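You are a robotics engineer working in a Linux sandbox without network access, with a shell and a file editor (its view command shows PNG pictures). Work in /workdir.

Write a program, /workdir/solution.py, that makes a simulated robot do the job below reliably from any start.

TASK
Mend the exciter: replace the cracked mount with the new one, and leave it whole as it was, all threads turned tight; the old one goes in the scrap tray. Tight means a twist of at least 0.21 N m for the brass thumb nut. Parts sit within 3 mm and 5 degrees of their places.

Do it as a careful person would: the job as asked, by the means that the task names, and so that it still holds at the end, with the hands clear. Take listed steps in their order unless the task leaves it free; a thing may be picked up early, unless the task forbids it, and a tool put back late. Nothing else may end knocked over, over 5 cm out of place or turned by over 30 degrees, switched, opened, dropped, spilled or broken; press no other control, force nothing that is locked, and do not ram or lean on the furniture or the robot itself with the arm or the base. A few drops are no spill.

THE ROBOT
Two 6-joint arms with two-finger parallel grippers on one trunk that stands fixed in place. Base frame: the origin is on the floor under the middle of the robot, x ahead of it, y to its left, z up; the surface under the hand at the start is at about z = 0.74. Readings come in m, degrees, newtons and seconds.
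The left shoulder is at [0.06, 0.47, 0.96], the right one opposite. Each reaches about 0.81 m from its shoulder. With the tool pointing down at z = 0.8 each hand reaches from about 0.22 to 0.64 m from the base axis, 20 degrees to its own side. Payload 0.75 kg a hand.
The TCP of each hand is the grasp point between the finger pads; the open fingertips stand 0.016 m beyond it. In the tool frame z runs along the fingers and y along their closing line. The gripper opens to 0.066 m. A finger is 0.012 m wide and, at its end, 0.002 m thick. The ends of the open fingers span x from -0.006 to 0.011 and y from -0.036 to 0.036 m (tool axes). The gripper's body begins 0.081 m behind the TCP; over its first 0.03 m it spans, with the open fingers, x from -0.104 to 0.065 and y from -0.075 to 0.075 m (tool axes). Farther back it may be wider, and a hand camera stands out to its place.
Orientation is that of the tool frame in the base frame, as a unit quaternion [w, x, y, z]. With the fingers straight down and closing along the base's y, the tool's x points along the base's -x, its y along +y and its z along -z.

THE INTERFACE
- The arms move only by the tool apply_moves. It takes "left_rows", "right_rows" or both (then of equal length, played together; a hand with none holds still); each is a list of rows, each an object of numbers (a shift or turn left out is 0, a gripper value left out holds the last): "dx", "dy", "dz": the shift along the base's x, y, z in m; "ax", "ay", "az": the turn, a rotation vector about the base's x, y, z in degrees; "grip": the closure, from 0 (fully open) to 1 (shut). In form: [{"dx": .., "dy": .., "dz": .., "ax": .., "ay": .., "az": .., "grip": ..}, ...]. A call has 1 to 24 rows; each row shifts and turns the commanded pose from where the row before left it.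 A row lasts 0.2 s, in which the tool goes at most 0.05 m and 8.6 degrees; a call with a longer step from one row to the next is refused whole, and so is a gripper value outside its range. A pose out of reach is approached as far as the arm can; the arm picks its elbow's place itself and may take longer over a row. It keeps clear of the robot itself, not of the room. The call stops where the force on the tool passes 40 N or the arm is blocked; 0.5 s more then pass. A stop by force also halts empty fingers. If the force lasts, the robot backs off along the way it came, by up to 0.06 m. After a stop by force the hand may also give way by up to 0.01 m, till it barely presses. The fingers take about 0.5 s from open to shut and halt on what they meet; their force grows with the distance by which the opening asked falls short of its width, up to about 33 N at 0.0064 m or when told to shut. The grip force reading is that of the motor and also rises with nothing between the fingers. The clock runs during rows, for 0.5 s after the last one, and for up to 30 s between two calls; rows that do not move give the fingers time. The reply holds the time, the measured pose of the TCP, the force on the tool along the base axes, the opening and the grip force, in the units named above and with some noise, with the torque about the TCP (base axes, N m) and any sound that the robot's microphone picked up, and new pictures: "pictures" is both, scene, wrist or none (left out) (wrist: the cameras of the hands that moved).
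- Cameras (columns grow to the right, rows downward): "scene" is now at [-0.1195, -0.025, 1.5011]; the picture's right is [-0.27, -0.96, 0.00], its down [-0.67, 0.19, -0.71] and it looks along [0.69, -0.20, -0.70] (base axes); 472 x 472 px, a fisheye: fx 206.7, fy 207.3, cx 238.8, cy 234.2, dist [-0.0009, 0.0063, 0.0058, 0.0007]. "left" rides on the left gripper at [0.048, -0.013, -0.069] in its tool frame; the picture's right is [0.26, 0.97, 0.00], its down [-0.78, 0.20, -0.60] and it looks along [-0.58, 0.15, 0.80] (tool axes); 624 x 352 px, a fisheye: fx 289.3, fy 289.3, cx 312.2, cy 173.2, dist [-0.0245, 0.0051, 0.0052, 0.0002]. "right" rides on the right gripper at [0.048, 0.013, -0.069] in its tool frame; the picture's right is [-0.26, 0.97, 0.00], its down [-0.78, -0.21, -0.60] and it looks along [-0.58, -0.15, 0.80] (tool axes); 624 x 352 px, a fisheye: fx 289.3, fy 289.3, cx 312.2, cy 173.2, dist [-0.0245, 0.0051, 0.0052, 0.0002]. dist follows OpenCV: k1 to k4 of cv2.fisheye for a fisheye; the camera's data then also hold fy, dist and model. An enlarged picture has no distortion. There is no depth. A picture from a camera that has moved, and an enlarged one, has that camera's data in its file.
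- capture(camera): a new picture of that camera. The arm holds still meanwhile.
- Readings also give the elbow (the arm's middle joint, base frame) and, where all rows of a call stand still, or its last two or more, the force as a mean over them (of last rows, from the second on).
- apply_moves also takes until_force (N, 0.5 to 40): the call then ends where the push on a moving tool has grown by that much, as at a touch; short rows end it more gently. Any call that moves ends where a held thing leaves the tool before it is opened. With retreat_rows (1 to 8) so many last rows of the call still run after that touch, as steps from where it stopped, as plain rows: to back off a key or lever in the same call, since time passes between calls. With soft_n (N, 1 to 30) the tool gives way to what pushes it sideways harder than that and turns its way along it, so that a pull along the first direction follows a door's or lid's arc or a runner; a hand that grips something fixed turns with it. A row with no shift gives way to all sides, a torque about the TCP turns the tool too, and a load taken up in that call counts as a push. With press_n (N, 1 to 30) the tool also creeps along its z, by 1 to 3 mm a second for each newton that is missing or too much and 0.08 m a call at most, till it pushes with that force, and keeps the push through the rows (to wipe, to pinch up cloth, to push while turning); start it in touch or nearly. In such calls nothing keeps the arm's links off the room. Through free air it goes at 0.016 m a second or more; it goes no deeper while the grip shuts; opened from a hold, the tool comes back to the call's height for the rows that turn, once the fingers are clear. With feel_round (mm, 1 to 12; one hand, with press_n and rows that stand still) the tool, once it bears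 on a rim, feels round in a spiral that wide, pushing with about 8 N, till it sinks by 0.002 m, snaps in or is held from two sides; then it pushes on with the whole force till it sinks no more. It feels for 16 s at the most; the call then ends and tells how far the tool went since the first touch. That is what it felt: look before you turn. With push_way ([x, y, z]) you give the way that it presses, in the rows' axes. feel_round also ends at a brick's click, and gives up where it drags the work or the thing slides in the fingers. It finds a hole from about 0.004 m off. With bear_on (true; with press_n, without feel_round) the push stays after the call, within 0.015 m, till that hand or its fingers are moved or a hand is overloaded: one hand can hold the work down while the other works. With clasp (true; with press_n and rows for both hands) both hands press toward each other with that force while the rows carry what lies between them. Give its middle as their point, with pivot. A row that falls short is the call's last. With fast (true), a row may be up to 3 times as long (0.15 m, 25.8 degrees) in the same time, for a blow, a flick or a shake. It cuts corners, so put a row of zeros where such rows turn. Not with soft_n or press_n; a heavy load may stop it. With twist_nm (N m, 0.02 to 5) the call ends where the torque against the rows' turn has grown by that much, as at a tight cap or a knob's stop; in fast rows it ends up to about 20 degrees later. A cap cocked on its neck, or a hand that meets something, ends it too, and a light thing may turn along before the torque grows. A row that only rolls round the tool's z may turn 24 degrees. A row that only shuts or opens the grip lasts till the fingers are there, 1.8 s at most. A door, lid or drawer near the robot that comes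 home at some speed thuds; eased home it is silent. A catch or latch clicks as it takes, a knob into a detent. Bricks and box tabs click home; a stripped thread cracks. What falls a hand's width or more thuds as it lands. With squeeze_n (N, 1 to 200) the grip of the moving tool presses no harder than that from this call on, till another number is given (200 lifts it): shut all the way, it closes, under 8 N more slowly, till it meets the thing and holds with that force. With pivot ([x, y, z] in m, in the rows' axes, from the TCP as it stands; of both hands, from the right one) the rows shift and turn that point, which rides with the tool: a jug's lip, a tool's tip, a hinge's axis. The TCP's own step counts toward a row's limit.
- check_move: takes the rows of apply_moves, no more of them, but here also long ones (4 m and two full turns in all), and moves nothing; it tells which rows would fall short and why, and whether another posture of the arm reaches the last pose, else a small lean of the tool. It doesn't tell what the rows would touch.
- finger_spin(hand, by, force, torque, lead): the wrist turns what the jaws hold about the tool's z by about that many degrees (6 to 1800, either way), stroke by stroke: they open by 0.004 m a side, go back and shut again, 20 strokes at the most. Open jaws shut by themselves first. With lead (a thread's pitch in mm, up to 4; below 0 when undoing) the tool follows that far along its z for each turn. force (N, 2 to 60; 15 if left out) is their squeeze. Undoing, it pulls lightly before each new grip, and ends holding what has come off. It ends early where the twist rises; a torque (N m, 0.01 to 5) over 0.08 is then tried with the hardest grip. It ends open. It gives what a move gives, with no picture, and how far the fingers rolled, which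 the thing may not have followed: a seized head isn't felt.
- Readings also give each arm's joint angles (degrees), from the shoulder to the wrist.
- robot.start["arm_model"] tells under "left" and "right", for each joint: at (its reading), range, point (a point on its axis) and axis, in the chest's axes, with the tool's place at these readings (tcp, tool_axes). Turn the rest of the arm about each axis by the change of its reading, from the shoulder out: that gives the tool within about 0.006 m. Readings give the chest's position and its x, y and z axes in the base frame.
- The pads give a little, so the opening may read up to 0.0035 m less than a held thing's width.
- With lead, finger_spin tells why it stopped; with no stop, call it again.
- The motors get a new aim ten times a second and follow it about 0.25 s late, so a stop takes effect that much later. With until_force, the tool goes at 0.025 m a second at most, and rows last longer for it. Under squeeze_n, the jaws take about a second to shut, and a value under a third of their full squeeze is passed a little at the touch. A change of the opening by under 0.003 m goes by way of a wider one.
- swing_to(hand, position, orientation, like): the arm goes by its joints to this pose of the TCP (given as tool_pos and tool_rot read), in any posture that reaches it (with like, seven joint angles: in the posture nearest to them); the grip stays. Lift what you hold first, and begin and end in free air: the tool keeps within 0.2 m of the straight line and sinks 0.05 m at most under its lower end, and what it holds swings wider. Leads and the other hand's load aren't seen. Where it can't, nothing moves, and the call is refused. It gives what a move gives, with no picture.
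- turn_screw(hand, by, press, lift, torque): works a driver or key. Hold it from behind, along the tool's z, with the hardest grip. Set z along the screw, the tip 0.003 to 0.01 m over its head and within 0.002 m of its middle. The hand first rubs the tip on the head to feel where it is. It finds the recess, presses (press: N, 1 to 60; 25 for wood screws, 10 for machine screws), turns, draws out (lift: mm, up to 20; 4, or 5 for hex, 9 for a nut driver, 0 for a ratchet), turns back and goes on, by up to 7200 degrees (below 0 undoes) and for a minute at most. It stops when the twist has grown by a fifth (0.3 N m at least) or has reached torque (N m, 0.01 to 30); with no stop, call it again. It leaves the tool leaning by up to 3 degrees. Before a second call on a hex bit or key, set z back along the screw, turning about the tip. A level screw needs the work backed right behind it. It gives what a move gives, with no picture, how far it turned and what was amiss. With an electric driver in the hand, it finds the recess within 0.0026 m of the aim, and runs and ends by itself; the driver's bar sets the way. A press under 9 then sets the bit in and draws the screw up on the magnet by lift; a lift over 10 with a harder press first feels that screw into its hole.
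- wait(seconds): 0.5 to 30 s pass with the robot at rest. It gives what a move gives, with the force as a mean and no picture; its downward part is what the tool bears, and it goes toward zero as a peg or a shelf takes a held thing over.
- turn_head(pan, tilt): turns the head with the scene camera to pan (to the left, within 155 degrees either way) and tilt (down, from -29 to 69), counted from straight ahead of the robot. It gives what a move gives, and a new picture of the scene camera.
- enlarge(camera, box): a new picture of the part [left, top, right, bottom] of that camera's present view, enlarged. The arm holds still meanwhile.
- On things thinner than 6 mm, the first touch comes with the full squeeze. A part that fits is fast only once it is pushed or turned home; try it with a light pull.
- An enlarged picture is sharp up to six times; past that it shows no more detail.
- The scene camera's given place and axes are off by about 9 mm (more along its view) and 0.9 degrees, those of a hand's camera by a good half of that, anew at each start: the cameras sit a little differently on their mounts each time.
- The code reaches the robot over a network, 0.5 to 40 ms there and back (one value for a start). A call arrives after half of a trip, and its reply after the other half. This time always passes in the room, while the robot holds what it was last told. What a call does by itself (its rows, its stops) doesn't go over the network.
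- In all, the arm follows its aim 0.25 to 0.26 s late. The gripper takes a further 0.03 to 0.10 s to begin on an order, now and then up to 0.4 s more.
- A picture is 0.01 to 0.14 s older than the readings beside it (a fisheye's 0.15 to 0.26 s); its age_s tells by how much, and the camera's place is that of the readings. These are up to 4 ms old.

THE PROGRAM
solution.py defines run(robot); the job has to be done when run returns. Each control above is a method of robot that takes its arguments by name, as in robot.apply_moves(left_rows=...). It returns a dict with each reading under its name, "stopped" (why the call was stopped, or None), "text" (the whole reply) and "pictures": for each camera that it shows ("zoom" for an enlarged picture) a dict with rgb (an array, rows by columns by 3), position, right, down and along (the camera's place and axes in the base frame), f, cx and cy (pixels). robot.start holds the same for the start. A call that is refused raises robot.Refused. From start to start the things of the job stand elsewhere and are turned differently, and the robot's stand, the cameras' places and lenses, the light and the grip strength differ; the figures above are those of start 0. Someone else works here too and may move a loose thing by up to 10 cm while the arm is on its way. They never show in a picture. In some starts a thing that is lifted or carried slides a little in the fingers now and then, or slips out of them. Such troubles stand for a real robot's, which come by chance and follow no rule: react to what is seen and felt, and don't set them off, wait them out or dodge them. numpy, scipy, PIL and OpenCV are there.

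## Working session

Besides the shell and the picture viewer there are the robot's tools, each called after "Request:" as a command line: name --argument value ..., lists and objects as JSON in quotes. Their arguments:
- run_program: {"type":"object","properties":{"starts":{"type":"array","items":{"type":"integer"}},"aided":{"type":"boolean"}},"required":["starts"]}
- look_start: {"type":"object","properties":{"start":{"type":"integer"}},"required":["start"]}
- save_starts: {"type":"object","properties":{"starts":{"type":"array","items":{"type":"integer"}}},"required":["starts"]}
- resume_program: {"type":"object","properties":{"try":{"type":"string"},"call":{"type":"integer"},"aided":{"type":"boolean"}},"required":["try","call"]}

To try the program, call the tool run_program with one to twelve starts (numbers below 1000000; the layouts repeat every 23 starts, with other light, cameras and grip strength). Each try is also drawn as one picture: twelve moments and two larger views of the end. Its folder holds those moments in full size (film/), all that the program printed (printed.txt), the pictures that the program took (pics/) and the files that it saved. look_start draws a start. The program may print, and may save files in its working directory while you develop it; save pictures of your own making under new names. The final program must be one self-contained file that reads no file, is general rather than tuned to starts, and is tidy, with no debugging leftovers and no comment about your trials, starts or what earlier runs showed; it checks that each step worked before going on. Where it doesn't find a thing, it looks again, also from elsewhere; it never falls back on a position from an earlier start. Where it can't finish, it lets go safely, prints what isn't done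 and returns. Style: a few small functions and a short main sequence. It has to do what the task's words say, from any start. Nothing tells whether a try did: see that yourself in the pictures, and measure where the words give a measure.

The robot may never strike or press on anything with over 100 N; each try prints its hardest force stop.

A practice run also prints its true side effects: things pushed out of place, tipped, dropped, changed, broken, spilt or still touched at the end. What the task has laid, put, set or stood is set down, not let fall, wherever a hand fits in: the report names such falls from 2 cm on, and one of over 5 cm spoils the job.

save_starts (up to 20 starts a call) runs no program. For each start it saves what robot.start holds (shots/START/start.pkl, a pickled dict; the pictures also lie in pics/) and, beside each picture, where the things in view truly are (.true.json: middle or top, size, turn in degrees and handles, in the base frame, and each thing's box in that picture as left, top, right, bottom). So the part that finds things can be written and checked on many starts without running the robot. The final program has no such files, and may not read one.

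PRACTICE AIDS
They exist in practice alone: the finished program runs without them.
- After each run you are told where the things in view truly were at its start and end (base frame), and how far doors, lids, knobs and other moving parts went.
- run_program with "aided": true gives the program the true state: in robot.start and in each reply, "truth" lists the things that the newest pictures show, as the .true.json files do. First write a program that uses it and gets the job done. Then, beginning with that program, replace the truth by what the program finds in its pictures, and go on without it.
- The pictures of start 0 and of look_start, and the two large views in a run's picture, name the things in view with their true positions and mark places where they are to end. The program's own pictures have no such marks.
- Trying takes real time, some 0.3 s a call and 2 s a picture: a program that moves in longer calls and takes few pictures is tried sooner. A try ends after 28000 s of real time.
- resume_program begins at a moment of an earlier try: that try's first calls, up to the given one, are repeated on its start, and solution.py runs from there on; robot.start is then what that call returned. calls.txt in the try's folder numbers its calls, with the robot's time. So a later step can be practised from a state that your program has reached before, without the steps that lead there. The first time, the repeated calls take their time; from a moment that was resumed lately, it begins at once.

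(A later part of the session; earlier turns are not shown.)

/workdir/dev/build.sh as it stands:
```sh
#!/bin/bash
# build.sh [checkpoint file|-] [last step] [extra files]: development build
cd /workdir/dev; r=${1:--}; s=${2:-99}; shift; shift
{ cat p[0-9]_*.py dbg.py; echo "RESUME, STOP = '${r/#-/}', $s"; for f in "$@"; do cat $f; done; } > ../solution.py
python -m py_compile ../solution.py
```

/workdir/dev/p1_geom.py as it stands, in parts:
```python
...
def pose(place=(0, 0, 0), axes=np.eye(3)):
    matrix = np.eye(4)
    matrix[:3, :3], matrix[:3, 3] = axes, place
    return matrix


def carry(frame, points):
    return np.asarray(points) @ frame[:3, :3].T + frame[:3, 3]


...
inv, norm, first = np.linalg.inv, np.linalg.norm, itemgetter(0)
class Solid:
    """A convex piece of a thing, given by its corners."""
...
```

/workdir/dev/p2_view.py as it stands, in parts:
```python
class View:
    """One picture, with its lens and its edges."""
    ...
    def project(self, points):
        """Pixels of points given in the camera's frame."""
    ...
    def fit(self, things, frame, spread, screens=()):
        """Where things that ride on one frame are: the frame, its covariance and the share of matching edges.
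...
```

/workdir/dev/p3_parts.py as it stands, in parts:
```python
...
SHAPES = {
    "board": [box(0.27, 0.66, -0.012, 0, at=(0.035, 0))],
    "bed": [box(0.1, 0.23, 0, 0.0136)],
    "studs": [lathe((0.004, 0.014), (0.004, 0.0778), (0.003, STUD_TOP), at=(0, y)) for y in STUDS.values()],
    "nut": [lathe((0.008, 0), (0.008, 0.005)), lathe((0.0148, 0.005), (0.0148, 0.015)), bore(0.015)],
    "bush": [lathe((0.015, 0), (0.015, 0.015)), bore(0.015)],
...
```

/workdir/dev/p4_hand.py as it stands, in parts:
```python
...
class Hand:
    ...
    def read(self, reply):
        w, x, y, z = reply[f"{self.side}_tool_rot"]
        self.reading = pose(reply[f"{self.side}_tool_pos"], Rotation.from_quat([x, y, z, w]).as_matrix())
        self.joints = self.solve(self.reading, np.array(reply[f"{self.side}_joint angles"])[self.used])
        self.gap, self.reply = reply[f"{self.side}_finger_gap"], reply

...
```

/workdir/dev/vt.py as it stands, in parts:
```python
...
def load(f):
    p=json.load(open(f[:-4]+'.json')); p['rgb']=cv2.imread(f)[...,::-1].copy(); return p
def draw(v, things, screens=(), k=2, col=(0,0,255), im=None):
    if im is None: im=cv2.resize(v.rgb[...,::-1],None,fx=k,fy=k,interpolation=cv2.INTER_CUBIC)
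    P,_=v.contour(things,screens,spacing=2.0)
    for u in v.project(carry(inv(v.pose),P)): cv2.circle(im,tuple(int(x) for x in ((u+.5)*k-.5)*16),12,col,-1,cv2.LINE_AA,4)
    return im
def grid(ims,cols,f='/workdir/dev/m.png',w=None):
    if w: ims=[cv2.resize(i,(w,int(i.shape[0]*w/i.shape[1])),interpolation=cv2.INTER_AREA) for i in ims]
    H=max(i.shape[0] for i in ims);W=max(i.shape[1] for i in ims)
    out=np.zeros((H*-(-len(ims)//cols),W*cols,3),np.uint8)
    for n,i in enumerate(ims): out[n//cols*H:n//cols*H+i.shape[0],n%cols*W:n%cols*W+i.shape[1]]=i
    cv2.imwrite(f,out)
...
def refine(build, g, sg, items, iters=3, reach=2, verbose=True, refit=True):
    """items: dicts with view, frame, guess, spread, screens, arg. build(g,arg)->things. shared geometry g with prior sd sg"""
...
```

```bash
cd /workdir/dev; cat p6_plan.py p7_work.py dbg.py
```

```text
# ---------------------------------------------------------------- where to put things and how to hold them

GRIP_HEIGHT = {"nut": 0.005, "bush": 0.005, "mount": 0.013, "platform": 0.024}
WIDTH = {"nut": 0.03, "bush": 0.03, "mount": 0.04, "platform": 0.042}
ROOM = 0.014
Plan = namedtuple("Plan", "cost hand lean take put", defaults=[None] * 4)


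def grip_point(part, frame):
    return carry(frame, [0, 0, GRIP_HEIGHT[part.kind]])


def excess(value, limit, scale):
    return (np.maximum(value - limit, 0) / scale) ** 2


def stance(scene, hand, part, frame, lean, headings):
    """The cost and the heading of the best hold on a part at a frame: in easy reach and clear of other things."""
    point, points, options = grip_point(part, frame), hand_points(WIDTH[part.kind] + ROOM), []
    bearing = hand.bearing(point)
    if part.kind == "platform":
        headings = [heading_of(frame[:3, 0]) - 90 * np.sign(STUDS[hand.side])]
    for heading in bearing + np.arange(-60, 61, 15) if headings is None else headings:
        tool = tool_at(point, heading, lean)
        gaps = np.array([p.distance(carry(tool, points)).min() for p in scene.others(part)])
        cost = excess(0.012, gaps, 0.004).sum() + (((heading - bearing + 180) % 360 - 180) / 45) ** 2
        cost += excess(hand.stretch(raised(tool, max(0.03, CLEAR - point[2]))), 0.56, 0.007)
        cost += excess(np.diff(hand.slopes(tool))[1], -25, 4)
        options.append((cost, heading))
    return min(options)


def plan(scene, part, start, end):
    """The best way for one hand to carry a part from one frame to another."""
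    plans, tilt = [Plan(1e9)], tilt_of(start)
    sides = [(None, 0)] if tilt < 8 else [([heading_of(-start[:2, 2])], -tilt), ([heading_of(start[:2, 2])], tilt)]
    for hand in scene.hands:
        if hand.distance(np.array([start[:3, 3], end[:3, 3]])).max() > 0.7:
            continue
        for (headings, change), lean in product(sides, range(10 if tilt < 8 else -35, 36, 5)):
            if abs(lean + change) > 36:
                continue
            take = stance(scene, hand, part, start, lean, headings)
            put = stance(scene, hand, part, end, lean + change, None)
            cost = take[0] + put[0] + abs(lean - 18) / 5
            if part.kind == "platform":
                low, high = (hand.slopes(tool_at(grip_point(part, f), h[1], lean))[0] for f, h in ((start, take), (end, put)))
                cost += excess(high, low, 0.7)
            plans.append(Plan(cost, hand, lean, take[1], put[1]))
    return min(plans, key=first)


def free_places(scene, part, taken):
    """Places on the board with their cost: for each heading of the part, a grid of them."""
    places, long = grid((0.03, 0), (0.11, 0.3), 0.01), part.kind == "platform"
    for heading in range(-75, 76, 15) if long else [0]:
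        cost = 10 * norm(places - part.frame()[:3, 3], axis=1) + abs(heading) / 45 + excess(-0.05, places[:, 0], 0.02)
        for along in np.linspace(-0.08, 0.08, 5) if long else [0]:
            points = places + turn([0, 0, heading]) @ [0, along, 0.008]
            gaps = np.min([p.distance(points) for p in scene.others(part, scene.board) + taken], 0)
            off_board = (np.abs(points[:, :2] - [0.03, 0]) > [0.115, 0.301]).any(1)
            in_tray = scene.tray.distance(points * [1, 1, 0]) < 0.01
            cost += excess(0.06, gaps, 0.015) + 100 * (off_board | in_tray)
        yield heading, places, cost


def reach_costs(scene, part, heading, places):
    """What places cost in reach: for either hand, for both, and close to either.

    The platform has to go along the arc that the hand sweeps with its shoulder at rest.
    """
    if part.kind == "platform":
        wrists = [(hand, [0, 0.085 * np.sign(STUDS[hand.side]), 0]) for hand in scene.hands]
        return [((hand.distance(places + turn([0, 0, heading]) @ wrist) + 0.022
                  - hand.distance(carry(scene.bed.frame(), wrist))) / 0.008) ** 2 for hand, wrist in wrists]
    far, near = ([excess(hand.distance(places), limit, 0.02) for hand in scene.hands] for limit in (0.58, 0.46))
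    return [*far, sum(far), *near]


def parking(scene, part, onward, taken=()):
    """A free place on the board from where a part can later be carried on to a frame."""
    options = []
    for heading, places, cost in free_places(scene, part, list(taken)):
        for total in cost + np.array(reach_costs(scene, part, heading, places)):
            if total.min() < 100:
                place = pose(places[total.argmin()], turn([0, 0, heading]))
                carries = plan(scene, part, part.frame(), place).cost + plan(scene, part, place, onward).cost
                options.append((cost[total.argmin()] + carries, place))
    cost, place = min(options, key=first, default=(1e9, None))
    if cost > 1000:
        raise Trouble(f"there is no place within reach for the {part.name}")
    note('SPOT', part.name, cost, place[:2, 3] * 1e3, heading_of(place[:2, 0]))  # DBG
    return Part(part.name, place)


# ---------------------------------------------------------------- carrying

def reach_for(scene, hand, part, goal):
    """Lower the open fingers round a part, to the pose that goal() gives once it has been seen from close by."""
    hand.grip(WIDTH[part.kind] + ROOM, squeeze_n=200)
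    above = 0.038 if part.kind == "platform" else 0.018
    scene.travel(hand, raised(goal(), above + 0.03))
    scene.watch(hand, part.on or part)
    hand.move(raised(goal(), above))
    scene.watch(hand, part.on or part)
    hand.settle(goal(), 0.002, 1)
    hand.move(goal(), pace=0.008)
    hand.settle(goal(), 0.0012, 0.002)
    st(hand, 'at')  # DBG


def grips(hand, part):
    return -0.008 < hand.gap - WIDTH[part.kind] < 0.003


def take(scene, part, end):
    """Pick a part up so that it can be put at a frame. Gives the plan for that."""
    way = plan(scene, part, part.frame(), end)
    note('PLAN', part.name, end[:3, 3] * 1e3, way.cost, way.hand and way.hand.side, *way[2:])  # DBG
    if way.cost > 500:
        raise Trouble(f"the {part.name} is out of reach")
    hand = scene.use(way.hand)
    reach_for(scene, hand, part, lambda: tool_at(grip_point(part, part.frame()), way.take, way.lean))
    hand.play([0, hand.order, hand.order])
    st(hand, 'shut')  # DBG
    if not grips(hand, part):
        raise Lost(part)
    part.set(part.frame(), hand)
    hand.load = LOAD.copy() if part.kind == "platform" else None
    hand.move(raised(hand.frame(), CLEAR - part.frame()[2, 3]), pace=0.012)
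    st(hand, 'lifted')  # DBG
    scene.watch(hand, part)
    if part.frame()[2, 3] < CLEAR - 0.015:
        raise Trouble(f"the {part.name} does not come up")
    return way


def holding(part, frame, heading):
    """The tool's pose that holds a part at a frame; a round part may be turned to suit the hand's heading."""
    tool = inv(part.place)
    if part.kind == "platform":
        return frame @ tool
    return pose(frame[:3, 3], turn([0, 0, heading - heading_of(-tool[:3, 0])])) @ tool


def let_go(hand, part):
    hand.load = None
    hand.relax()
    hand.grip(WIDTH[part.kind] + ROOM)
    hand.move(raised(hand.frame(), 0.045 if part.kind == "platform" else 0.03), pace=0.01)


def put(scene, part, place, heading):
    """Set the part in the hand down at a place on the board or in the tray."""
    hand = part.on
    if place.on:
        scene.travel(hand, raised(holding(part, place.frame(), heading), 0.06))
        scene.watch(hand, place.on, part)
        hand.move(raised(holding(part, place.frame(), heading), 0.02))
    else:
        scene.travel(hand, raised(holding(part, place.frame(), heading), 0.02))
    scene.watch(hand, part)
    hand.move(raised(holding(part, place.frame(), heading), -0.004), pace=0.006, touching=True)
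    st(hand, 'down'); note('  part', offset(part.frame(), place.frame())[:3] * 1e3, tilt_of(part.frame()))  # DBG
    if part.frame()[2, 3] > place.frame()[2, 3] + 0.008:
        raise Trouble(f"the {part.name} does not come down")
    part.set(levelled(part.frame(), place.frame()[2, 3]), None)
    let_go(hand, part)
    scene.watch(hand, part)


def shift(scene, part, place):
    put(scene, part, place, take(scene, part, place.frame()).put)


def bring(scene, part, end):
    """Where no hand can carry a part to a frame in one go, take it halfway first."""
    for _ in range(2):
        if plan(scene, part, part.frame(), end).cost > 25 or tilt_of(part.frame()) > 8:
            shift(scene, part, parking(scene, part, end))


def over_stud(scene, y, height=STUD_TOP):
    return scene.bed.frame() @ pose((0, y, height))


def take_off(scene, part, y):
    """Lay a part of the exciter aside on the board, leaving room there for the platform."""
    kept = [parking(scene, scene.platform, over_stud(scene, 0))] if part is not scene.platform else []
    shift(scene, part, parking(scene, part, over_stud(scene, y), kept))


def scrap(scene, part):
    place = Part(part.name, pose((0, 0, 0.004)), scene.tray)
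    bring(scene, part, place.frame())
    shift(scene, part, place)


def put_on(scene, part, y):
    """Put a part on the stud at y, or the platform on both."""
    seat = SEATS[part.kind] + THREAD * (part.kind == "nut")
    bring(scene, part, over_stud(scene, y))
    way = take(scene, part, over_stud(scene, y))
    hand = way.hand

    def goal(height):
        return holding(part, over_stud(scene, y, height), way.put)

    def miss(height):
        where(scene, hand, part, y)  # DBG
        return (inv(over_stud(scene, y, height)) @ part.frame())[:3, 3]

    scene.travel(hand, goal(STUD_TOP + 0.022))
    scene.watch(hand, scene.bed, part)
    for _ in range(4):
        hand.move(goal(STUD_TOP + 0.006))
        scene.watch(hand, scene.bed, part)
        hand.settle(goal(STUD_TOP + 0.004), 0.0008, 0.003)
        miss(STUD_TOP)  # DBG
        hand.move(goal(STUD_TOP - 0.006), pace=0.004, touching=True)
        for radius in (0.001, 0.002, 0.003):
            if miss(STUD_TOP)[2] < -0.0035:
                break
            hand.rub(goal(STUD_TOP - 0.006), radius, 600 * radius * (part.kind == "platform"))
        scene.watch(hand, scene.bed, part)
        if miss(STUD_TOP)[2] < -0.003 and norm(miss(STUD_TOP)[:2]) < 0.003:
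            break
    else:
        raise Trouble(f"the {part.name} does not go on")
    for _ in range(3):
        hand.move(goal(seat - 0.004), pace=0.006, touching=True)
        scene.watch(hand, scene.bed, part)
        if norm(miss(seat)) < 0.004:
            break
    else:
        raise Trouble(f"the {part.name} does not go down")
    part.place, part.on = pose((0, y, seat)), scene.bed
    let_go(hand, part)
    if abs(gauge(scene, hand, part) - seat) > 0.003:
        raise Lost(part)
    if part.kind != "nut":
        part.place = pose((0, y, seat))


def gauge(scene, hand, part):
    """Measure how high a part sits on its stud."""
    view, y = scene.look(hand, part), part.place[1, 3]
    for thing, spread in ((scene.bed, FLAT), (part, np.array([0.0004, 0.0004, 0.002, 0.3, 0.3, 0.1]))):
        if not scene.locate(view, thing, spread):
            shot(scene, view, 'lost')  # DBG
            raise Lost(thing)
    part.place = pose((0, y, part.place[2, 3]))
    note('  GAUGE', part.name, (part.place[2, 3] - SEATS[part.kind]) * 1e3); shot(scene, view, 'gauge')  # DBG
    return part.place[2, 3]


# ---------------------------------------------------------------- the thumb nuts

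THREAD = 0.0075
TWIST = 0.3


def nut_pose(scene, hand, nut):
    """The hand on a nut, leaning no more than its reach asks."""
    point = over_stud(scene, nut.place[1, 3], (SEATS["nut"] + nut.place[2, 3]) / 2 + 0.007)[:3, 3]
    low, bearing = point * [1, 1, 0] + [0, 0, 0.07], hand.bearing(point)
    lean = next((lean for lean in range(35) if hand.stretch(tool_at(low, bearing, lean)) < 0.56 + lean / 1500), 35)
    return tool_at(point, bearing, lean) @ pose((0.001, 0, 0))


def reach_nut(scene, nut):
    hand = scene.use(min(scene.hands, key=lambda hand: hand.distance(nut.frame()[:3, 3])))
    reach_for(scene, hand, nut, lambda: nut_pose(scene, hand, nut))
    return hand


def wind(hand, goal):
    """Open the fingers and roll them round to a pose."""
    if not hand.synced:
        hand.grip(0.04)
        hand.sync()
    hand.play([0.04, hand.rolled(angles(inv(hand.frame()) @ goal)[2])])


def stroke(hand, goal, degrees, squeeze):
    start = goal @ pose(axes=turn([0, 0, -degrees / 2]))
    wind(hand, start)
    hand.settle(start, 0.0025, 0.0025)
    hand.play([0, hand.rolled(degrees)], squeeze_n=squeeze)
    st(hand, '  stroke')  # DBG


def spin(scene, hand, nut, way):
    """Run a nut along its thread with a light grip, down or up, till it goes no farther."""
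    for _ in range(12):
        last, goal = nut.place[2, 3], nut_pose(scene, hand, nut)
        span = 100 if tilt_of(goal) > 164 else 72
        for _ in range(round(500 / span)):
            stroke(hand, goal, way * span, 10)
        wind(hand, goal)
        if (last - gauge(scene, hand, nut)) * way < 0.0005:
            break
    return nut.place[2, 3] - SEATS["nut"]


def unscrew(scene, nut):
    hand = reach_nut(scene, nut)
    stroke(hand, nut_pose(scene, hand, nut), -40, 200)
    if spin(scene, hand, nut, -1) < THREAD - 0.002:
        raise Trouble(f"the {nut.name} does not come undone")


def tighten(scene, nut):
    hand = reach_nut(scene, nut)
    if spin(scene, hand, nut, 1) > 0.002:
        raise Trouble(f"the {nut.name} does not run down")
    for _ in range(8):
        start = nut_pose(scene, hand, nut) @ pose(axes=turn([0, 0, -15]))
        wind(hand, start)
        hand.settle(start, 0.0015, 0.002)
        hand.grip(0, squeeze_n=200)
        st(hand, 'tight0')  # DBG
        stopped = not hand.play([hand.rolled(1.5 * step) for step in range(1, 21)], twist_nm=TWIST)
        st(hand, 'tight1')  # DBG
        if stopped:
            let_go(hand, nut)
            return gauge(scene, hand, nut)
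    raise Trouble(f"the {nut.name} does not get tight")


# ---------------------------------------------------------------- the job

def recover(scene):
    """After a step that failed: set down what is held, let go of all else and lift the hands."""
    for hand in scene.hands:
        part = scene.held(hand)
        if part and grips(hand, part):
            place = parking(scene, part, part.frame())
            put(scene, part, place, heading_of(-hand.frame()[:3, 0]))
        elif part:
            part.set(part.frame(), None)
            hand.load = None
        if hand.frame()[2, 3] < CLEAR + 0.04:
            hand.grip(min(max(hand.gap + 0.01, 0.04), OPEN))
            hand.move(raised(hand.frame(), CLEAR + 0.05 - hand.frame()[2, 3]))
        if part and part.frame()[2, 3] > 0.002:
            scene.find(part)


def attempt(scene, step, *things):
    """Do a step; where it fails, tidy up, seek what has been lost and try again."""
    trouble = None
    for _ in range(5):
        try:
            if trouble:
                recover(scene)
                if isinstance(trouble, Lost):
                    scene.find(trouble.part)
            return step(scene, *things)
        except (Trouble, scene.robot.Refused) as error:
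            trouble = error
            note('TROUBLE', step.__name__, str(error)); print('TROUBLE', step.__name__, str(error)[:90])  # DBG
    raise Trouble(trouble)


def steps(scene):
    """The job, step by step: what each one is, its function and what it works on."""
    yield "find the exciter", Scene.find_exciter
    for part in (scene.tray, scene.spare):
        yield f"find the {part.name}", Scene.find, part
    stacks = list(zip(STUDS.values(), scene.nuts, scene.bushes))
    for y, nut, bush in stacks[::-1]:
        yield f"undo the {nut.name}", unscrew, nut
        yield f"take off the {nut.name}", take_off, nut, y
        yield f"take off the {bush.name}", take_off, bush, y
    yield "take off the platform", take_off, scene.platform, 0
    old = yield "find the cracked mount", Scene.cracked
    y = old.place[1, 3]
    yield "put the cracked mount in the tray", scrap, old
    yield "put on the new mount", put_on, scene.spare, y
    yield "put on the platform", put_on, scene.platform, 0
    for y, nut, bush in stacks:
        yield f"put on the {bush.name}", put_on, bush, y
        yield f"put on the {nut.name}", put_on, nut, y
        yield f"tighten the {nut.name}", tighten, nut


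import pickle, os, time
np.set_printoptions(precision=4, suppress=True, linewidth=170)
MM = np.array([1e3, 1e3, 1e3, 1, 1, 1])
def fmt(a):
    if isinstance(a, np.ndarray): return '['+' '.join('%.1f' % x for x in a.ravel())+']'
    return '%.2f' % a if isinstance(a, float) else str(a)
_out = open('notes.txt', 'w', buffering=1)
def note(*a): _out.write(' '.join(map(fmt, a))+'\n')
class Log:
    def __init__(s, robot): s.r = robot; s.log = []; s.start = robot.start; s.Refused = robot.Refused
    def __getattr__(s, name):
        if name.startswith('__'): raise AttributeError(name)
        def f(**kw):
            out = getattr(s.r, name)(**kw)
            rec = {k: v for k, v in out.items() if k != 'pictures'}
            rec['pictures'] = {c: {a: b for a, b in p.items() if a != 'rgb'} for c, p in (out.get('pictures') or {}).items()}
            s.log.append((name, kw, rec))
            return out
        return f
    def save(s): pickle.dump(s.log, open('log.pkl', 'wb'))
def extra(o): return [l[:110] for l in o['text'].split('\n') if not l.startswith(('left', 'right', 'chest', 'head', 'clock', 'stops so far'))]
def st(h, tag=''):
    o = h.reply; note(tag, h.side[0], 'tip', carry(h.frame(), TIP)*1e3, 'z', h.frame()[:2, 2]*57.3, 'F', np.array(o[h.side+'_contact_force']), 'Tz', o[h.side+'_ft_torque'][2], 'gap', h.gap*1e3, o[h.side+'_gripper_force'], 'q6 %.1f t %.1f' % (h.joints[5], o['clock']), extra(o) or '')
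def where(scene, hand, part, y):
    local = inv(scene.bed.frame()) @ part.frame(); o = hand.reply
    line = ('  WHERE', (local[:3, 3] - [0, y, STUD_TOP])*1e3, local[:2, 2]*57.3, heading_of(local[:2, 0]), 'F', np.array(o[hand.side+'_contact_force']), 'gap', hand.gap*1e3, o['clock'])
    if o['clock'] != where.last: note(*line)
    where.last = o['clock']
where.last = 0
def shot(scene, v, tag):
    shot.n += 1; im = v.rgb[..., ::-1].copy(); note('  shot', shot.n)
    P, _ = v.contour([p.thing() for p in scene.parts], v.screens, spacing=5.0)
    for u in v.project(carry(inv(v.pose), P)): cv2.circle(im, tuple(int(x) for x in u*16), 10, (0, 0, 255), -1, cv2.LINE_AA, 4)
    cv2.imwrite(f's{shot.n:03}_{tag}.jpg', im, [cv2.IMWRITE_JPEG_QUALITY, 92])
shot.n = 0
def named(scene): return {p.name: p for p in scene.parts + [scene.tray, scene.spare]} | {h.side: h for h in scene.hands}
def dump(scene, k, result):
    N = named(scene); key = lambda o: next((n for n in N if N[n] is o), None)
    pickle.dump(dict(hands=[{a: b for a, b in h.__dict__.items() if a != 'robot'} | {'reply': {a: b for a, b in h.reply.items() if a != 'pictures'}} for h in scene.hands], parts={n: (p.place, key(p.on)) for n, p in N.items() if isinstance(p, Part)},
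                     known=[p.name for p in scene.parts], head=scene.head, wide=scene.wide.__dict__ | {'lab': 0, 'slopes': 0, 'field': 0}, k=k, result=key(result)), open(f'ck{k:02}.ck', 'wb'))
    note('CHECKPOINT', k, 'calls', len(scene.robot.log), 't', scene.robot.log[-1][2].get('clock'))
def undump(scene, D):
    N = named(scene)
    for h, d in zip(scene.hands, D['hands']): h.__dict__.update(d); h.read(scene.robot.start) if 'left_tool_pos' in scene.robot.start else 0
    for n, (place, on) in D['parts'].items(): N[n].place, N[n].on = place, N.get(on)
    scene.parts = [N[n] for n in D['known']]; scene.head = D['head']; scene.wide = View.__new__(View); scene.wide.__dict__.update(D['wide'])
    return N.get(D['result'])
def run(robot):
    import traceback
    r = Log(robot); D = None
    if RESUME: D = pickle.load(open(RESUME, 'rb')); r.start = dict(pickle.load(open('/workdir/shots/0/start.pkl', 'rb')), **robot.start)
    scene = Scene(r); job, result, old, k = steps(scene), None, None, 0
    try:
        if D: old = undump(scene, D); old0 = old and old.place; old = old or scene.mounts[0]
        while True:
            if D and k <= D['k'] and k and words == 'find the cracked mount': result = Part('left mount', pose((0, .078, 0))) if k < D['k'] else old
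            try: words, *step = job.send(result)
            except StopIteration: break
            k += 1
            if D and k <= D['k']: continue
            if k > STOP: break
            if D and words.startswith('put the cracked'): step[1] = result = old if k == D['k'] + 1 else result
            note('STEP', k, words); result = attempt(scene, *step); dump(scene, k, result)
        scene.clear(); print('all done')
    except Exception as e:
        print('FAILED', words, traceback.format_exc()[-250:]); note(traceback.format_exc())
    finally:
        r.save()
```

```bash
cd /workdir/dev; ./build.sh
```

```text
(no output)
```

Request:
run_program --starts '[0,11,12,5]' --aided true

```text
start 0: the program ran to its end; ended at 39 s after 16 calls; force stops 0; side effects: none; picture: runs/026_start0/film.png
truly, at the start (base frame, m): exciter bed middle [0.495, -0.085, 0.791], turned -90.0 degrees; motor platform middle [0.495, -0.085, 0.817], turned -90.0 degrees; mount middle [0.381, 0.117, 0.759], turned -5.0 degrees; top bush middle [0.495, -0.007, 0.805], turned -90.0 degrees; mount middle [0.495, -0.163, 0.778], turned -90.0 degrees; top bush middle [0.495, -0.163, 0.805], turned -90.0 degrees; brass thumb nut middle [0.495, -0.007, 0.82], turned -90.0 degrees; brass thumb nut middle [0.495, -0.163, 0.82], turned -90.0 degrees; cracked mount middle [0.495, -0.007, 0.778], turned -90.0 degrees; scrap tray top [0.47, -0.33, 0.756], turned -90.0 degrees; scrap tray middle [0.47, -0.33, 0.767], turned -90.0 degrees; exciter repair board middle [0.53, -0.085, 0.746], turned -90.0 degrees
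truly, at the end (base frame, m): exciter bed middle [0.495, -0.085, 0.791], turned -90.0 degrees; motor platform middle [0.495, -0.085, 0.817], turned -90.0 degrees; mount middle [0.381, 0.117, 0.759], turned -5.0 degrees; top bush middle [0.495, -0.007, 0.805], turned -90.0 degrees; mount middle [0.495, -0.163, 0.778], turned -90.0 degrees; top bush middle [0.495, -0.163, 0.805], turned -90.0 degrees; brass thumb nut middle [0.495, -0.007, 0.82], turned -90.0 degrees; brass thumb nut middle [0.495, -0.163, 0.82], turned -90.0 degrees; cracked mount middle [0.495, -0.007, 0.778], turned -90.0 degrees; scrap tray top [0.47, -0.33, 0.756], turned -90.0 degrees; scrap tray middle [0.47, -0.33, 0.767], turned -90.0 degrees; exciter repair board middle [0.53, -0.085, 0.746], turned -90.0 degrees; red t-shirt middle [0.786, 0.285, 0.751]; exciter leaflet middle [0.785, -0.052, 0.873], turned -90.0 degrees
FAILED find the tray .py", line 261, in _assert_stacked_square
    raise LinAlgError('%d-dimensional array given. Array must be '
            'at least two-dimensional' % a.ndim)
numpy.linalg.LinAlgError: 0-dimensional array given. Array must be at least two-dimensional

start 11: the program ran to its end; ended at 40 s after 16 calls; force stops 0; side effects: none; picture: runs/026_start11/film.png
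truly, at the start (base frame, m): exciter bed middle [0.495, 0.015, 0.791], turned -90.0 degrees; motor platform middle [0.495, 0.015, 0.817], turned -90.0 degrees; mount middle [0.436, 0.271, 0.764], turned 131.0 degrees; top bush middle [0.495, 0.093, 0.805], turned -90.0 degrees; mount middle [0.495, -0.063, 0.778], turned -90.0 degrees; top bush middle [0.495, -0.063, 0.805], turned -90.0 degrees; brass thumb nut middle [0.495, 0.093, 0.82], turned -90.0 degrees; brass thumb nut middle [0.495, -0.063, 0.82], turned -90.0 degrees; cracked mount middle [0.495, 0.093, 0.778], turned -90.0 degrees; scrap tray top [0.47, -0.23, 0.756], turned -90.0 degrees; scrap tray middle [0.47, -0.23, 0.767], turned -90.0 degrees; exciter repair board middle [0.53, 0.015, 0.746], turned -90.0 degrees
truly, at the end (base frame, m): exciter bed middle [0.495, 0.015, 0.791], turned -90.0 degrees; motor platform middle [0.495, 0.015, 0.817], turned -90.0 degrees; mount middle [0.436, 0.271, 0.764], turned 131.0 degrees; top bush middle [0.495, 0.093, 0.805], turned -90.0 degrees; mount middle [0.495, -0.063, 0.778], turned -90.0 degrees; top bush middle [0.495, -0.063, 0.805], turned -90.0 degrees; brass thumb nut middle [0.495, 0.093, 0.82], turned -90.0 degrees; brass thumb nut middle [0.495, -0.063, 0.82], turned -90.0 degrees; cracked mount middle [0.495, 0.093, 0.778], turned -90.0 degrees; scrap tray top [0.47, -0.23, 0.756], turned -90.0 degrees; exciter repair board middle [0.53, 0.015, 0.746], turned -90.0 degrees; scrap tray middle [0.47, -0.23, 0.767], turned -90.0 degrees; red t-shirt middle [0.786, 0.385, 0.751]
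FAILED find the tray .py", line 261, in _assert_stacked_square
    raise LinAlgError('%d-dimensional array given. Array must be '
            'at least two-dimensional' % a.ndim)
numpy.linalg.LinAlgError: 0-dimensional array given. Array must be at least two-dimensional

start 12: the program ran to its end; ended at 39 s after 16 calls; force stops 0; side effects: none; picture: runs/026_start12/film.png
truly, at the start (base frame, m): exciter bed middle [0.553, 0.139, 0.791], turned -91.0 degrees; motor platform middle [0.553, 0.139, 0.817], turned -91.0 degrees; mount middle [0.48, 0.4, 0.764], turned 108.0 degrees; top bush middle [0.554, 0.217, 0.805], turned -91.0 degrees; mount middle [0.552, 0.061, 0.778], turned -91.0 degrees; top bush middle [0.552, 0.061, 0.805], turned -91.0 degrees; brass thumb nut middle [0.554, 0.217, 0.82], turned -91.0 degrees; brass thumb nut middle [0.552, 0.061, 0.82], turned -91.0 degrees; cracked mount middle [0.554, 0.217, 0.778], turned -91.0 degrees; scrap tray top [0.523, -0.106, 0.756], turned -91.0 degrees; scrap tray middle [0.523, -0.106, 0.767], turned -91.0 degrees; exciter repair board middle [0.588, 0.138, 0.746], turned -91.0 degrees
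truly, at the end (base frame, m): exciter bed middle [0.553, 0.139, 0.791], turned -91.0 degrees; motor platform middle [0.553, 0.139, 0.817], turned -91.0 degrees; mount middle [0.48, 0.4, 0.764], turned 108.0 degrees; top bush middle [0.554, 0.217, 0.805], turned -91.0 degrees; mount middle [0.552, 0.061, 0.778], turned -91.0 degrees; top bush middle [0.552, 0.061, 0.805], turned -91.0 degrees; brass thumb nut middle [0.554, 0.217, 0.82], turned -91.0 degrees; brass thumb nut middle [0.552, 0.061, 0.82], turned -91.0 degrees; cracked mount middle [0.554, 0.217, 0.778], turned -91.0 degrees; scrap tray top [0.523, -0.106, 0.756], turned -91.0 degrees; exciter repair board middle [0.588, 0.138, 0.746], turned -91.0 degrees; red t-shirt middle [0.836, 0.485, 0.751]
FAILED find the tray .py", line 261, in _assert_stacked_square
    raise LinAlgError('%d-dimensional array given. Array must be '
            'at least two-dimensional' % a.ndim)
numpy.linalg.LinAlgError: 0-dimensional array given. Array must be at least two-dimensional

start 5: the program ran to its end; ended at 40 s after 16 calls; force stops 0; side effects: none; picture: runs/026_start5/film.png
truly, at the start (base frame, m): exciter bed middle [0.49, 0.025, 0.791], turned -91.0 degrees; motor platform middle [0.49, 0.025, 0.817], turned -91.0 degrees; mount middle [0.423, 0.294, 0.764], turned 13.0 degrees; top bush middle [0.492, 0.103, 0.805], turned -91.0 degrees; mount middle [0.489, -0.053, 0.778], turned -91.0 degrees; top bush middle [0.489, -0.053, 0.805], turned -91.0 degrees; brass thumb nut middle [0.492, 0.103, 0.82], turned -91.0 degrees; brass thumb nut middle [0.489, -0.053, 0.82], turned -91.0 degrees; cracked mount middle [0.492, 0.103, 0.778], turned -91.0 degrees; scrap tray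 top [0.46, -0.219, 0.756], turned -91.0 degrees; exciter repair board middle [0.525, 0.024, 0.746], turned -91.0 degrees; scrap tray middle [0.46, -0.219, 0.767], turned -91.0 degrees
truly, at the end (base frame, m): exciter bed middle [0.49, 0.025, 0.791], turned -91.0 degrees; motor platform middle [0.49, 0.025, 0.817], turned -91.0 degrees; mount middle [0.423, 0.294, 0.764], turned 13.0 degrees; top bush middle [0.492, 0.103, 0.805], turned -91.0 degrees; mount middle [0.489, -0.053, 0.778], turned -91.0 degrees; top bush middle [0.489, -0.053, 0.805], turned -91.0 degrees; brass thumb nut middle [0.492, 0.103, 0.82], turned -91.0 degrees; brass thumb nut middle [0.489, -0.053, 0.82], turned -91.0 degrees; cracked mount middle [0.492, 0.103, 0.778], turned -91.0 degrees; scrap tray top [0.46, -0.219, 0.756], turned -91.0 degrees; exciter repair board middle [0.525, 0.024, 0.746], turned -91.0 degrees; scrap tray middle [0.46, -0.219, 0.767], turned -91.0 degrees; red t-shirt middle [0.786, 0.385, 0.751]
FAILED find the tray .py", line 261, in _assert_stacked_square
    raise LinAlgError('%d-dimensional array given. Array must be '
            'at least two-dimensional' % a.ndim)
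numpy.linalg.LinAlgError: 0-dimensional array given. Array must be at least two-dimensional
```

```bash
cd /workdir; cat runs/026_start0/notes.txt
```

```text
STEP 1 find the exciter
   mv l S short [-0.0 0.1 1.2 0.2 -0.4 -0.1] ways [0.0 -1.0] dq [-0.1 -7.0] q3 57 sag [-1.7 -0.4 -0.1] fr [1.4 0.4 0.3] miss [-1.2 0.7 -6.8 1.6 1.5 -0.1] 
   mv l - short [0.6 1.0 1.3 -0.7 -0.9 1.1] ways [-1.0 1.0] dq [-42.4 61.9] q3 119 sag [-1.4 -0.2 -0.3] fr [1.3 0.5 0.4] miss [-1.1 0.1 -11.2 1.0 1.2 0.4] 
   mv r S short [0.0 0.1 1.3 -0.1 -0.3 0.0] ways [0.0 -1.0] dq [-0.1 -7.0] q3 79 sag [-1.7 -0.4 -0.1] fr [1.4 0.4 0.3] miss [-1.9 -1.6 -7.5 -0.8 0.8 0.0] 
   mv r - short [0.6 0.8 0.7 -0.6 -0.1 0.9] ways [-1.0 1.0] dq [-28.3 40.6] q3 119 sag [-1.5 -0.2 -0.1] fr [1.4 0.5 0.3] miss [-1.8 0.3 -7.0 -0.9 1.2 -0.2] 
exciter [498.8 -69.4 12.5] 0.79
CHECKPOINT 1 calls 6 t None
STEP 2 find the tray
  seek tray 0.11 0.25 [113.6 284.5 -1.2] 8.09
  seek tray 0.11 0.24 [101.2 385.7 -8.1] 18.94
  seek tray 0.12 0.25 [106.2 124.2 3.1] 11.56
  seek tray 0.12 0.24 [106.5 123.8 3.5] 10.63
  shot 1
  seek tray 0.28 0.36 [-27.9 -244.6 0.0] 0.00
  seek tray 0.32 0.46 [-28.0 -245.5 0.0] 0.01
  seek tray 0.40 0.41 [-26.8 -246.4 0.0] 0.00
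  seek tray 0.45 0.46 [-28.0 -245.5 0.0] 0.01
  shot 2
  seek tray 0.12 0.19 [103.6 147.1 0.0] 0.00
  seek tray 0.12 0.21 [-7.1 -138.5 -0.0] 0.00
  seek tray 0.13 0.20 [-30.0 -134.8 0.0] 0.00
  seek tray 0.14 0.29 [104.5 148.1 0.0] 0.00
  shot 3
cal left 0.80
   mv l - short [0.0 -0.1 -0.5 -0.1 0.1 -0.2] ways [1.0 -1.0] dq [52.7 -49.2] q3 68 sag [-1.5 -0.3 -0.3] fr [1.3 0.6 0.4] miss [1.2 -1.6 3.6 -0.3 -0.4 -0.2] 
look left [-1.9 4.6 8.3 1.3 -1.7 -0.5] 0.80
   mv l - short [-0.4 -0.2 -0.1 0.1 0.6 -0.1] ways [-1.0 1.0] dq [-15.0 25.7] q3 94 sag [-1.5 -0.3 -0.2] fr [1.4 0.5 0.3] miss [0.8 3.2 2.1 0.1 0.2 0.3] 
Traceback (most recent call last):
ValueError: not enough values to unpack (expected 2, got 0)

During handling of the above exception, another exception occurred:

Traceback (most recent call last):
  File "solution.py", line 1221, in run
    note('STEP', k, words); result = attempt(scene, *step); dump(scene, k, result)
                                     ~~~~~~~^^^^^^^^^^^^^^
  File "solution.py", line 1130, in attempt
    return step(scene, *things)
  File "solution.py", line 746, in find
    for view, centre, reach in self.views(part):
                               ~~~~~~~~~~^^^^^^
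  File "solution.py", line 742, in views
    yield self.look_down(self.use(hand), centre, part), centre, (0.08, 0.1)
          ~~~~~~~~~~~~~~^^^^^^^^^^^^^^^^^^^^^^^^^^^^^^
  File "solution.py", line 639, in look_down
    return self.look(hand, *unsure)
           ~~~~~~~~~^^^^^^^^^^^^^^^
  File "solution.py", line 632, in look
    return hand.look([p.thing() for p in self.others(*unsure)], [p.thing() for p in unsure])
           ~~~~~~~~~^^^^^^^^^^^^^^^^^^^^^^^^^^^^^^^^^^^^^^^^^^^^^^^^^^^^^^^^^^^^^^^^^^^^^^^^
  File "solution.py", line 491, in look
    found, blur, share = view.fit([(solids, inv(anchor) @ frame) for solids, frame in things], anchor, room,
                         ~~~~~~~~^^^^^^^^^^^^^^^^^^^^^^^^^^^^^^^^^^^^^^^^^^^^^^^^^^^^^^^^^^^^^^^^^^^^^^^^^^^
  File "solution.py", line 222, in fit
    points, ways = self.contour([(solids, frame @ place) for solids, place in things], screens)
                   ~~~~~~~~~~~~^^^^^^^^^^^^^^^^^^^^^^^^^^^^^^^^^^^^^^^^^^^^^^^^^^^^^^^^^^^^^^^^
  File "solution.py", line 141, in contour
    back = inv(frame)
numpy.linalg.LinAlgError: 0-dimensional array given. Array must be at least two-dimensional
```

View /workdir/runs/026_start0/s002_sought.jpg

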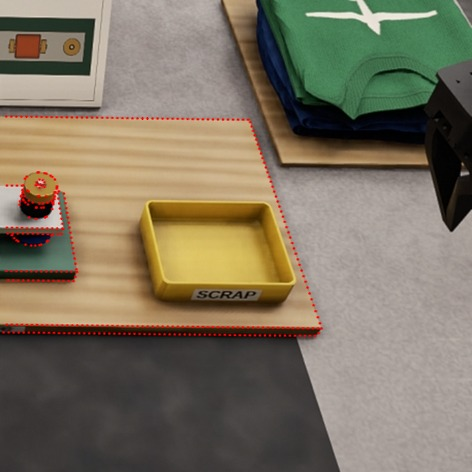

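```bash
cd /workdir; ls runs/026_start0 runs/026_start0/pics; grep seek runs/026_start{5,11,12}/notes.txt | grep -v "0\.1[0-9] "
```

```text
runs/026_start0:
calls.txt
ck01.ck
film
film.png
log.pkl
notes.txt
pics
printed.txt
s001_sought.jpg
s002_sought.jpg
s003_sought.jpg
solution.py

runs/026_start0/pics:
000_left.json
000_left.png
000_right.json
000_right.png
000_scene.json
000_scene.png
007_scene.json
007_scene.png
008_zoom.json
008_zoom.png
009_zoom.json
009_zoom.png
010_zoom.json
010_zoom.png
012_zoom.json
012_zoom.png
013_left.json
013_left.png
018_left.json
018_left.png
022_left.json
022_left.png
runs/026_start5/notes.txt:  seek tray 0.29 0.45 [-32.9 -236.2 3.2] 10.51
runs/026_start5/notes.txt:  seek tray 0.32 0.58 [-24.9 -245.3 0.1] 0.01
runs/026_start5/notes.txt:  seek tray 0.40 0.48 [-26.2 -245.6 -0.0] 0.00
runs/026_start5/notes.txt:  seek tray 0.47 0.48 [-26.1 -245.6 -0.0] 0.00
runs/026_start11/notes.txt:  seek tray 0.29 0.50 [-32.4 -235.8 2.5] 10.39
runs/026_start11/notes.txt:  seek tray 0.33 0.43 [-26.6 -245.5 0.0] 0.00
runs/026_start11/notes.txt:  seek tray 0.43 0.51 [-26.2 -245.9 -0.0] 0.00
runs/026_start11/notes.txt:  seek tray 0.45 0.51 [-26.1 -245.9 -0.0] 0.00
runs/026_start12/notes.txt:  seek tray 0.28 0.56 [-32.3 -235.5 2.7] 8.69
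runs/026_start12/notes.txt:  seek tray 0.32 0.60 [-24.9 -245.5 0.1] 0.01
runs/026_start12/notes.txt:  seek tray 0.39 0.55 [-27.8 -245.5 0.0] 0.01
runs/026_start12/notes.txt:  seek tray 0.48 0.54 [-27.8 -245.5 0.0] 0.01
```

```bash
cd /workdir/dev; cat vt.py | head -80; cat ../runs/026_start0/pics/010_zoom.json; cat mont.py
```

```text
# offline helpers
import json, glob, pickle, time, os
for f in ('p1_geom.py','p2_view.py','p3_parts.py'): exec(open('/workdir/dev/'+f).read())
np.set_printoptions(precision=4, suppress=True, linewidth=170)
def load(f):
    p=json.load(open(f[:-4]+'.json')); p['rgb']=cv2.imread(f)[...,::-1].copy(); return p
def draw(v, things, screens=(), k=2, col=(0,0,255), im=None):
    if im is None: im=cv2.resize(v.rgb[...,::-1],None,fx=k,fy=k,interpolation=cv2.INTER_CUBIC)
    P,_=v.contour(things,screens,spacing=2.0)
    for u in v.project(carry(inv(v.pose),P)): cv2.circle(im,tuple(int(x) for x in ((u+.5)*k-.5)*16),12,col,-1,cv2.LINE_AA,4)
    return im
def grid(ims,cols,f='/workdir/dev/m.png',w=None):
    if w: ims=[cv2.resize(i,(w,int(i.shape[0]*w/i.shape[1])),interpolation=cv2.INTER_AREA) for i in ims]
    H=max(i.shape[0] for i in ims);W=max(i.shape[1] for i in ims)
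    out=np.zeros((H*-(-len(ims)//cols),W*cols,3),np.uint8)
    for n,i in enumerate(ims): out[n//cols*H:n//cols*H+i.shape[0],n%cols*W:n%cols*W+i.shape[1]]=i
    cv2.imwrite(f,out)
def q2R(q): return Rotation.from_quat([q[1],q[2],q[3],q[0]]).as_matrix()
def toolpose(o,h): return pose(o[h+'_tool_pos'], q2R(o[h+'_tool_rot']))
def piclog(run):
    """[(file, camera, last readings)] for pictures of a run"""
    log=pickle.load(open(run+'/log.pkl','rb')); files=sorted(f for f in glob.glob(run+'/pics/*.png') if not os.path.basename(f).startswith('000')); out=[]; last=None; i=0
    for name,kw,o in log:
        if 'left_tool_pos' in o: last=o
        for c in sorted(o['pictures']):
            out.append((files[i],kw.get('camera',c),last)); i+=1
    assert i==len(files)
    return out
from scipy.spatial import cKDTree
def refine(build, g, sg, items, iters=3, reach=2, verbose=True, refit=True):
    """items: dicts with view, frame, guess, spread, screens, arg. build(g,arg)->things. shared geometry g with prior sd sg"""
    g=np.array(g,float); g0=g.copy(); sg=np.array(sg,float)
    for it in range(iters):
        H=np.diag(1/sg**2); b=(g0-g)/sg**2; rs=[]; back={}
        built={}
        def B(j,arg):
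            if (j,arg) not in built: built[j,arg]=build(g+(np.eye(len(g))[j]*1e-4 if j>=0 else 0),arg)
            return built[j,arg]
        for I in items:
            v=I['view']; W=lambda j:[(s,I['frame']@p) for s,p in B(j,I.get('arg'))]
            P,T=v.contour(W(-1),I.get('screens',()))
            if len(P)<5: continue
            px,n,mo=v.flow(P,T,I['frame'][:3,3]); miss,clear=v.nearest_edges(px,n,reach)
            A=np.einsum('ni,nij->nj',n,mo); G=np.zeros((len(px),len(g)))
            for j in range(len(g)):
                P2,T2=v.contour(W(j),(),spacing=0.7); px2,n2,_=v.flow(P2,T2,I['frame'][:3,3]); d,k=cKDTree(P2).query(P)
                ok=(d<0.003)&(np.abs((T2[k]*T).sum(1))>0.97); dd=P2[k]-P; dd-=(dd*T2[k]).sum(1)[:,None]*T2[k]
                G[:,j]=ok*(A[:,:3]*dd).sum(1)/1e-4*(norm(dd,axis=1)<3e-4)
            w=0.5*clear/(1+(miss/(0.4*reach))**2)**2
            key=I.get('group',id(I))
            if key not in back:
                Pi=np.diag(1/np.array(I['spread'])**2); back[key]=[Pi,-Pi@offset(I['frame'],I['guess']),0]
            K=back[key]; K[0]=K[0]+A.T*w@A; K[1]=K[1]+A.T@(w*miss); K[2]=K[2]+G.T*w@A
            H+=G.T*w@G; b+=G.T@(w*miss); rs.append(np.mean(clear*(np.abs(miss)<0.7)))
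        for Hp,bp,C in back.values(): H-=C@np.linalg.solve(Hp,C.T); b-=C@np.linalg.solve(Hp,bp)
        dg=np.linalg.solve(H,b); g+=dg
        for I in items:
            Hp,bp,C=back[I.get('group',id(I))]; I['frame']=nudged(I['frame'],np.linalg.solve(Hp,bp-C.T@dg))
        if verbose: print(it,'share %.3f'%np.mean(rs),(g*1e3).round(2))
    if verbose: print('sd',(np.sqrt(np.diag(inv(H)))*1e3).round(2))
    return g
def fingers(gap,T=np.eye(4)): return [(FINGERS[s],T@pose((0,s*gap/2,0))) for s in (1,-1)]
def calib(pic,T,gap=0.066):
    v=View(pic); M=inv(T)@v.pose; v.pose=M
    F,C,sh=v.fit(fingers(gap),np.eye(4),[.005,.004,.006,.3,.3,.3]); return inv(F)@M, M, sh
{"position": [-0.1217, 0.0002, 1.4924], "right": [0.0016, -1.0, 0.0], "down": [-0.7661, -0.0012, -0.6428], "along": [0.6428, 0.001, -0.7661], "f": 1005.2, "cx": -128.4, "cy": 245.1, "age_s": 0.229}import sys,cv2,numpy as np
# usage: mont.py cols width files...
cols,w=int(sys.argv[1]),int(sys.argv[2]); ims=[]
for f in sys.argv[3:]:
    im=cv2.imread(f); im=cv2.resize(im,(w,int(im.shape[0]*w/im.shape[1])),interpolation=cv2.INTER_CUBIC if w>im.shape[1] else cv2.INTER_AREA)
    cv2.putText(im,f.split('/')[-1][:-4],(4,14),0,0.45,(0,255,255),1); ims.append(im)
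rows=[]
for i in range(0,len(ims),cols):
    r=ims[i:i+cols]; h=max(x.shape[0] for x in r); R=np.zeros((h,w*cols,3),np.uint8)
    for j,x in enumerate(r): R[:x.shape[0],j*w:(j+1)*w]=x
    rows.append(R)
cv2.imwrite('/workdir/dev/m.png',np.vstack(rows))
```

```bash
cd /workdir/dev; export OMP_NUM_THREADS=1 OPENBLAS_NUM_THREADS=1; cat > t14.py <<'E'
exec(open('vt.py').read())
def rounded(x,y,r,z): 
    return [(a*(x/2-r)+a*r*np.cos(t), b*(y/2-r)+b*r*np.sin(t), z) for a in (-1,1) for b in (-1,1) for t in np.linspace(0,np.pi/2,4)]
def build(g,arg=None):
    s=Solid(rounded(g[0],g[1],g[2],g[3])+rounded(g[4],g[5],g[2],g[6]))
    return [([s],pose())]
items=[]
class U(pickle.Unpickler):
    pass
for s in (0,5,11,12):
    D=pickle.load(open(f'../runs/026_start{s}/ck01.ck','rb'))
    v=View(load(f'../runs/026_start{s}/pics/010_zoom.png')); v.pose=D['head']@v.pose
    things=[(SHAPES['board'],pose()),(SHAPES['bed'],pose())]
    f,_,sh=v.fit(things,pose(),[.002]*3+[.2]*3); v.pose=inv(f)@v.pose
    g0=pose((-.025,-.245,0))
    items.append(dict(view=v,frame=g0,guess=g0,spread=[.001,.001,.0001,.01,.01,.5]))
g=refine(build,[.1,.12,.008,.03,.1,.12,0],[.003]*7,items,iters=6,reach=3)
ims=[]
for I in items:
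    print(I['frame'][:3,3], I['view'].fit(build(g),I['frame'],[.003,.003,.0003,.05,.05,1])[2])
    im=draw(I['view'],[(s,I['frame']@p) for s,p in build(g)],k=3); c=(I['view'].project(carry(inv(I['view'].pose),I['frame'][:3,3]+[0,0,.015]))*3).astype(int)
    ims.append(im[max(c[1]-220,0):c[1]+220,max(c[0]-300,0):c[0]+300])
grid(ims,2)
E
python t14.py
```

```text
0 share 0.642 [100.12 120.31   7.5   30.31 100.28 119.05  -0.43]
1 share 0.695 [100.16 120.28   7.39  30.31 102.12 118.22  -0.04]
2 share 0.725 [100.13 120.29   7.37  30.35 103.69 117.61   0.45]
3 share 0.784 [100.15 120.29   7.31  30.28 104.41 116.98   0.56]
4 share 0.804 [100.13 120.29   7.36  30.3  104.63 116.76   0.63]
5 share 0.810 [100.15 120.31   7.42  30.27 104.82 116.68   0.65]
sd [0.2  0.2  0.52 0.5  1.13 0.43 0.88]
[-0.0251 -0.2454 -0.    ] 0.7748392529596229
[-0.025  -0.2451  0.    ] 0.9048706607525282
[-0.025  -0.2453 -0.    ] 0.925853877229868
[-0.025  -0.2452  0.    ] 0.8335180100109062
```

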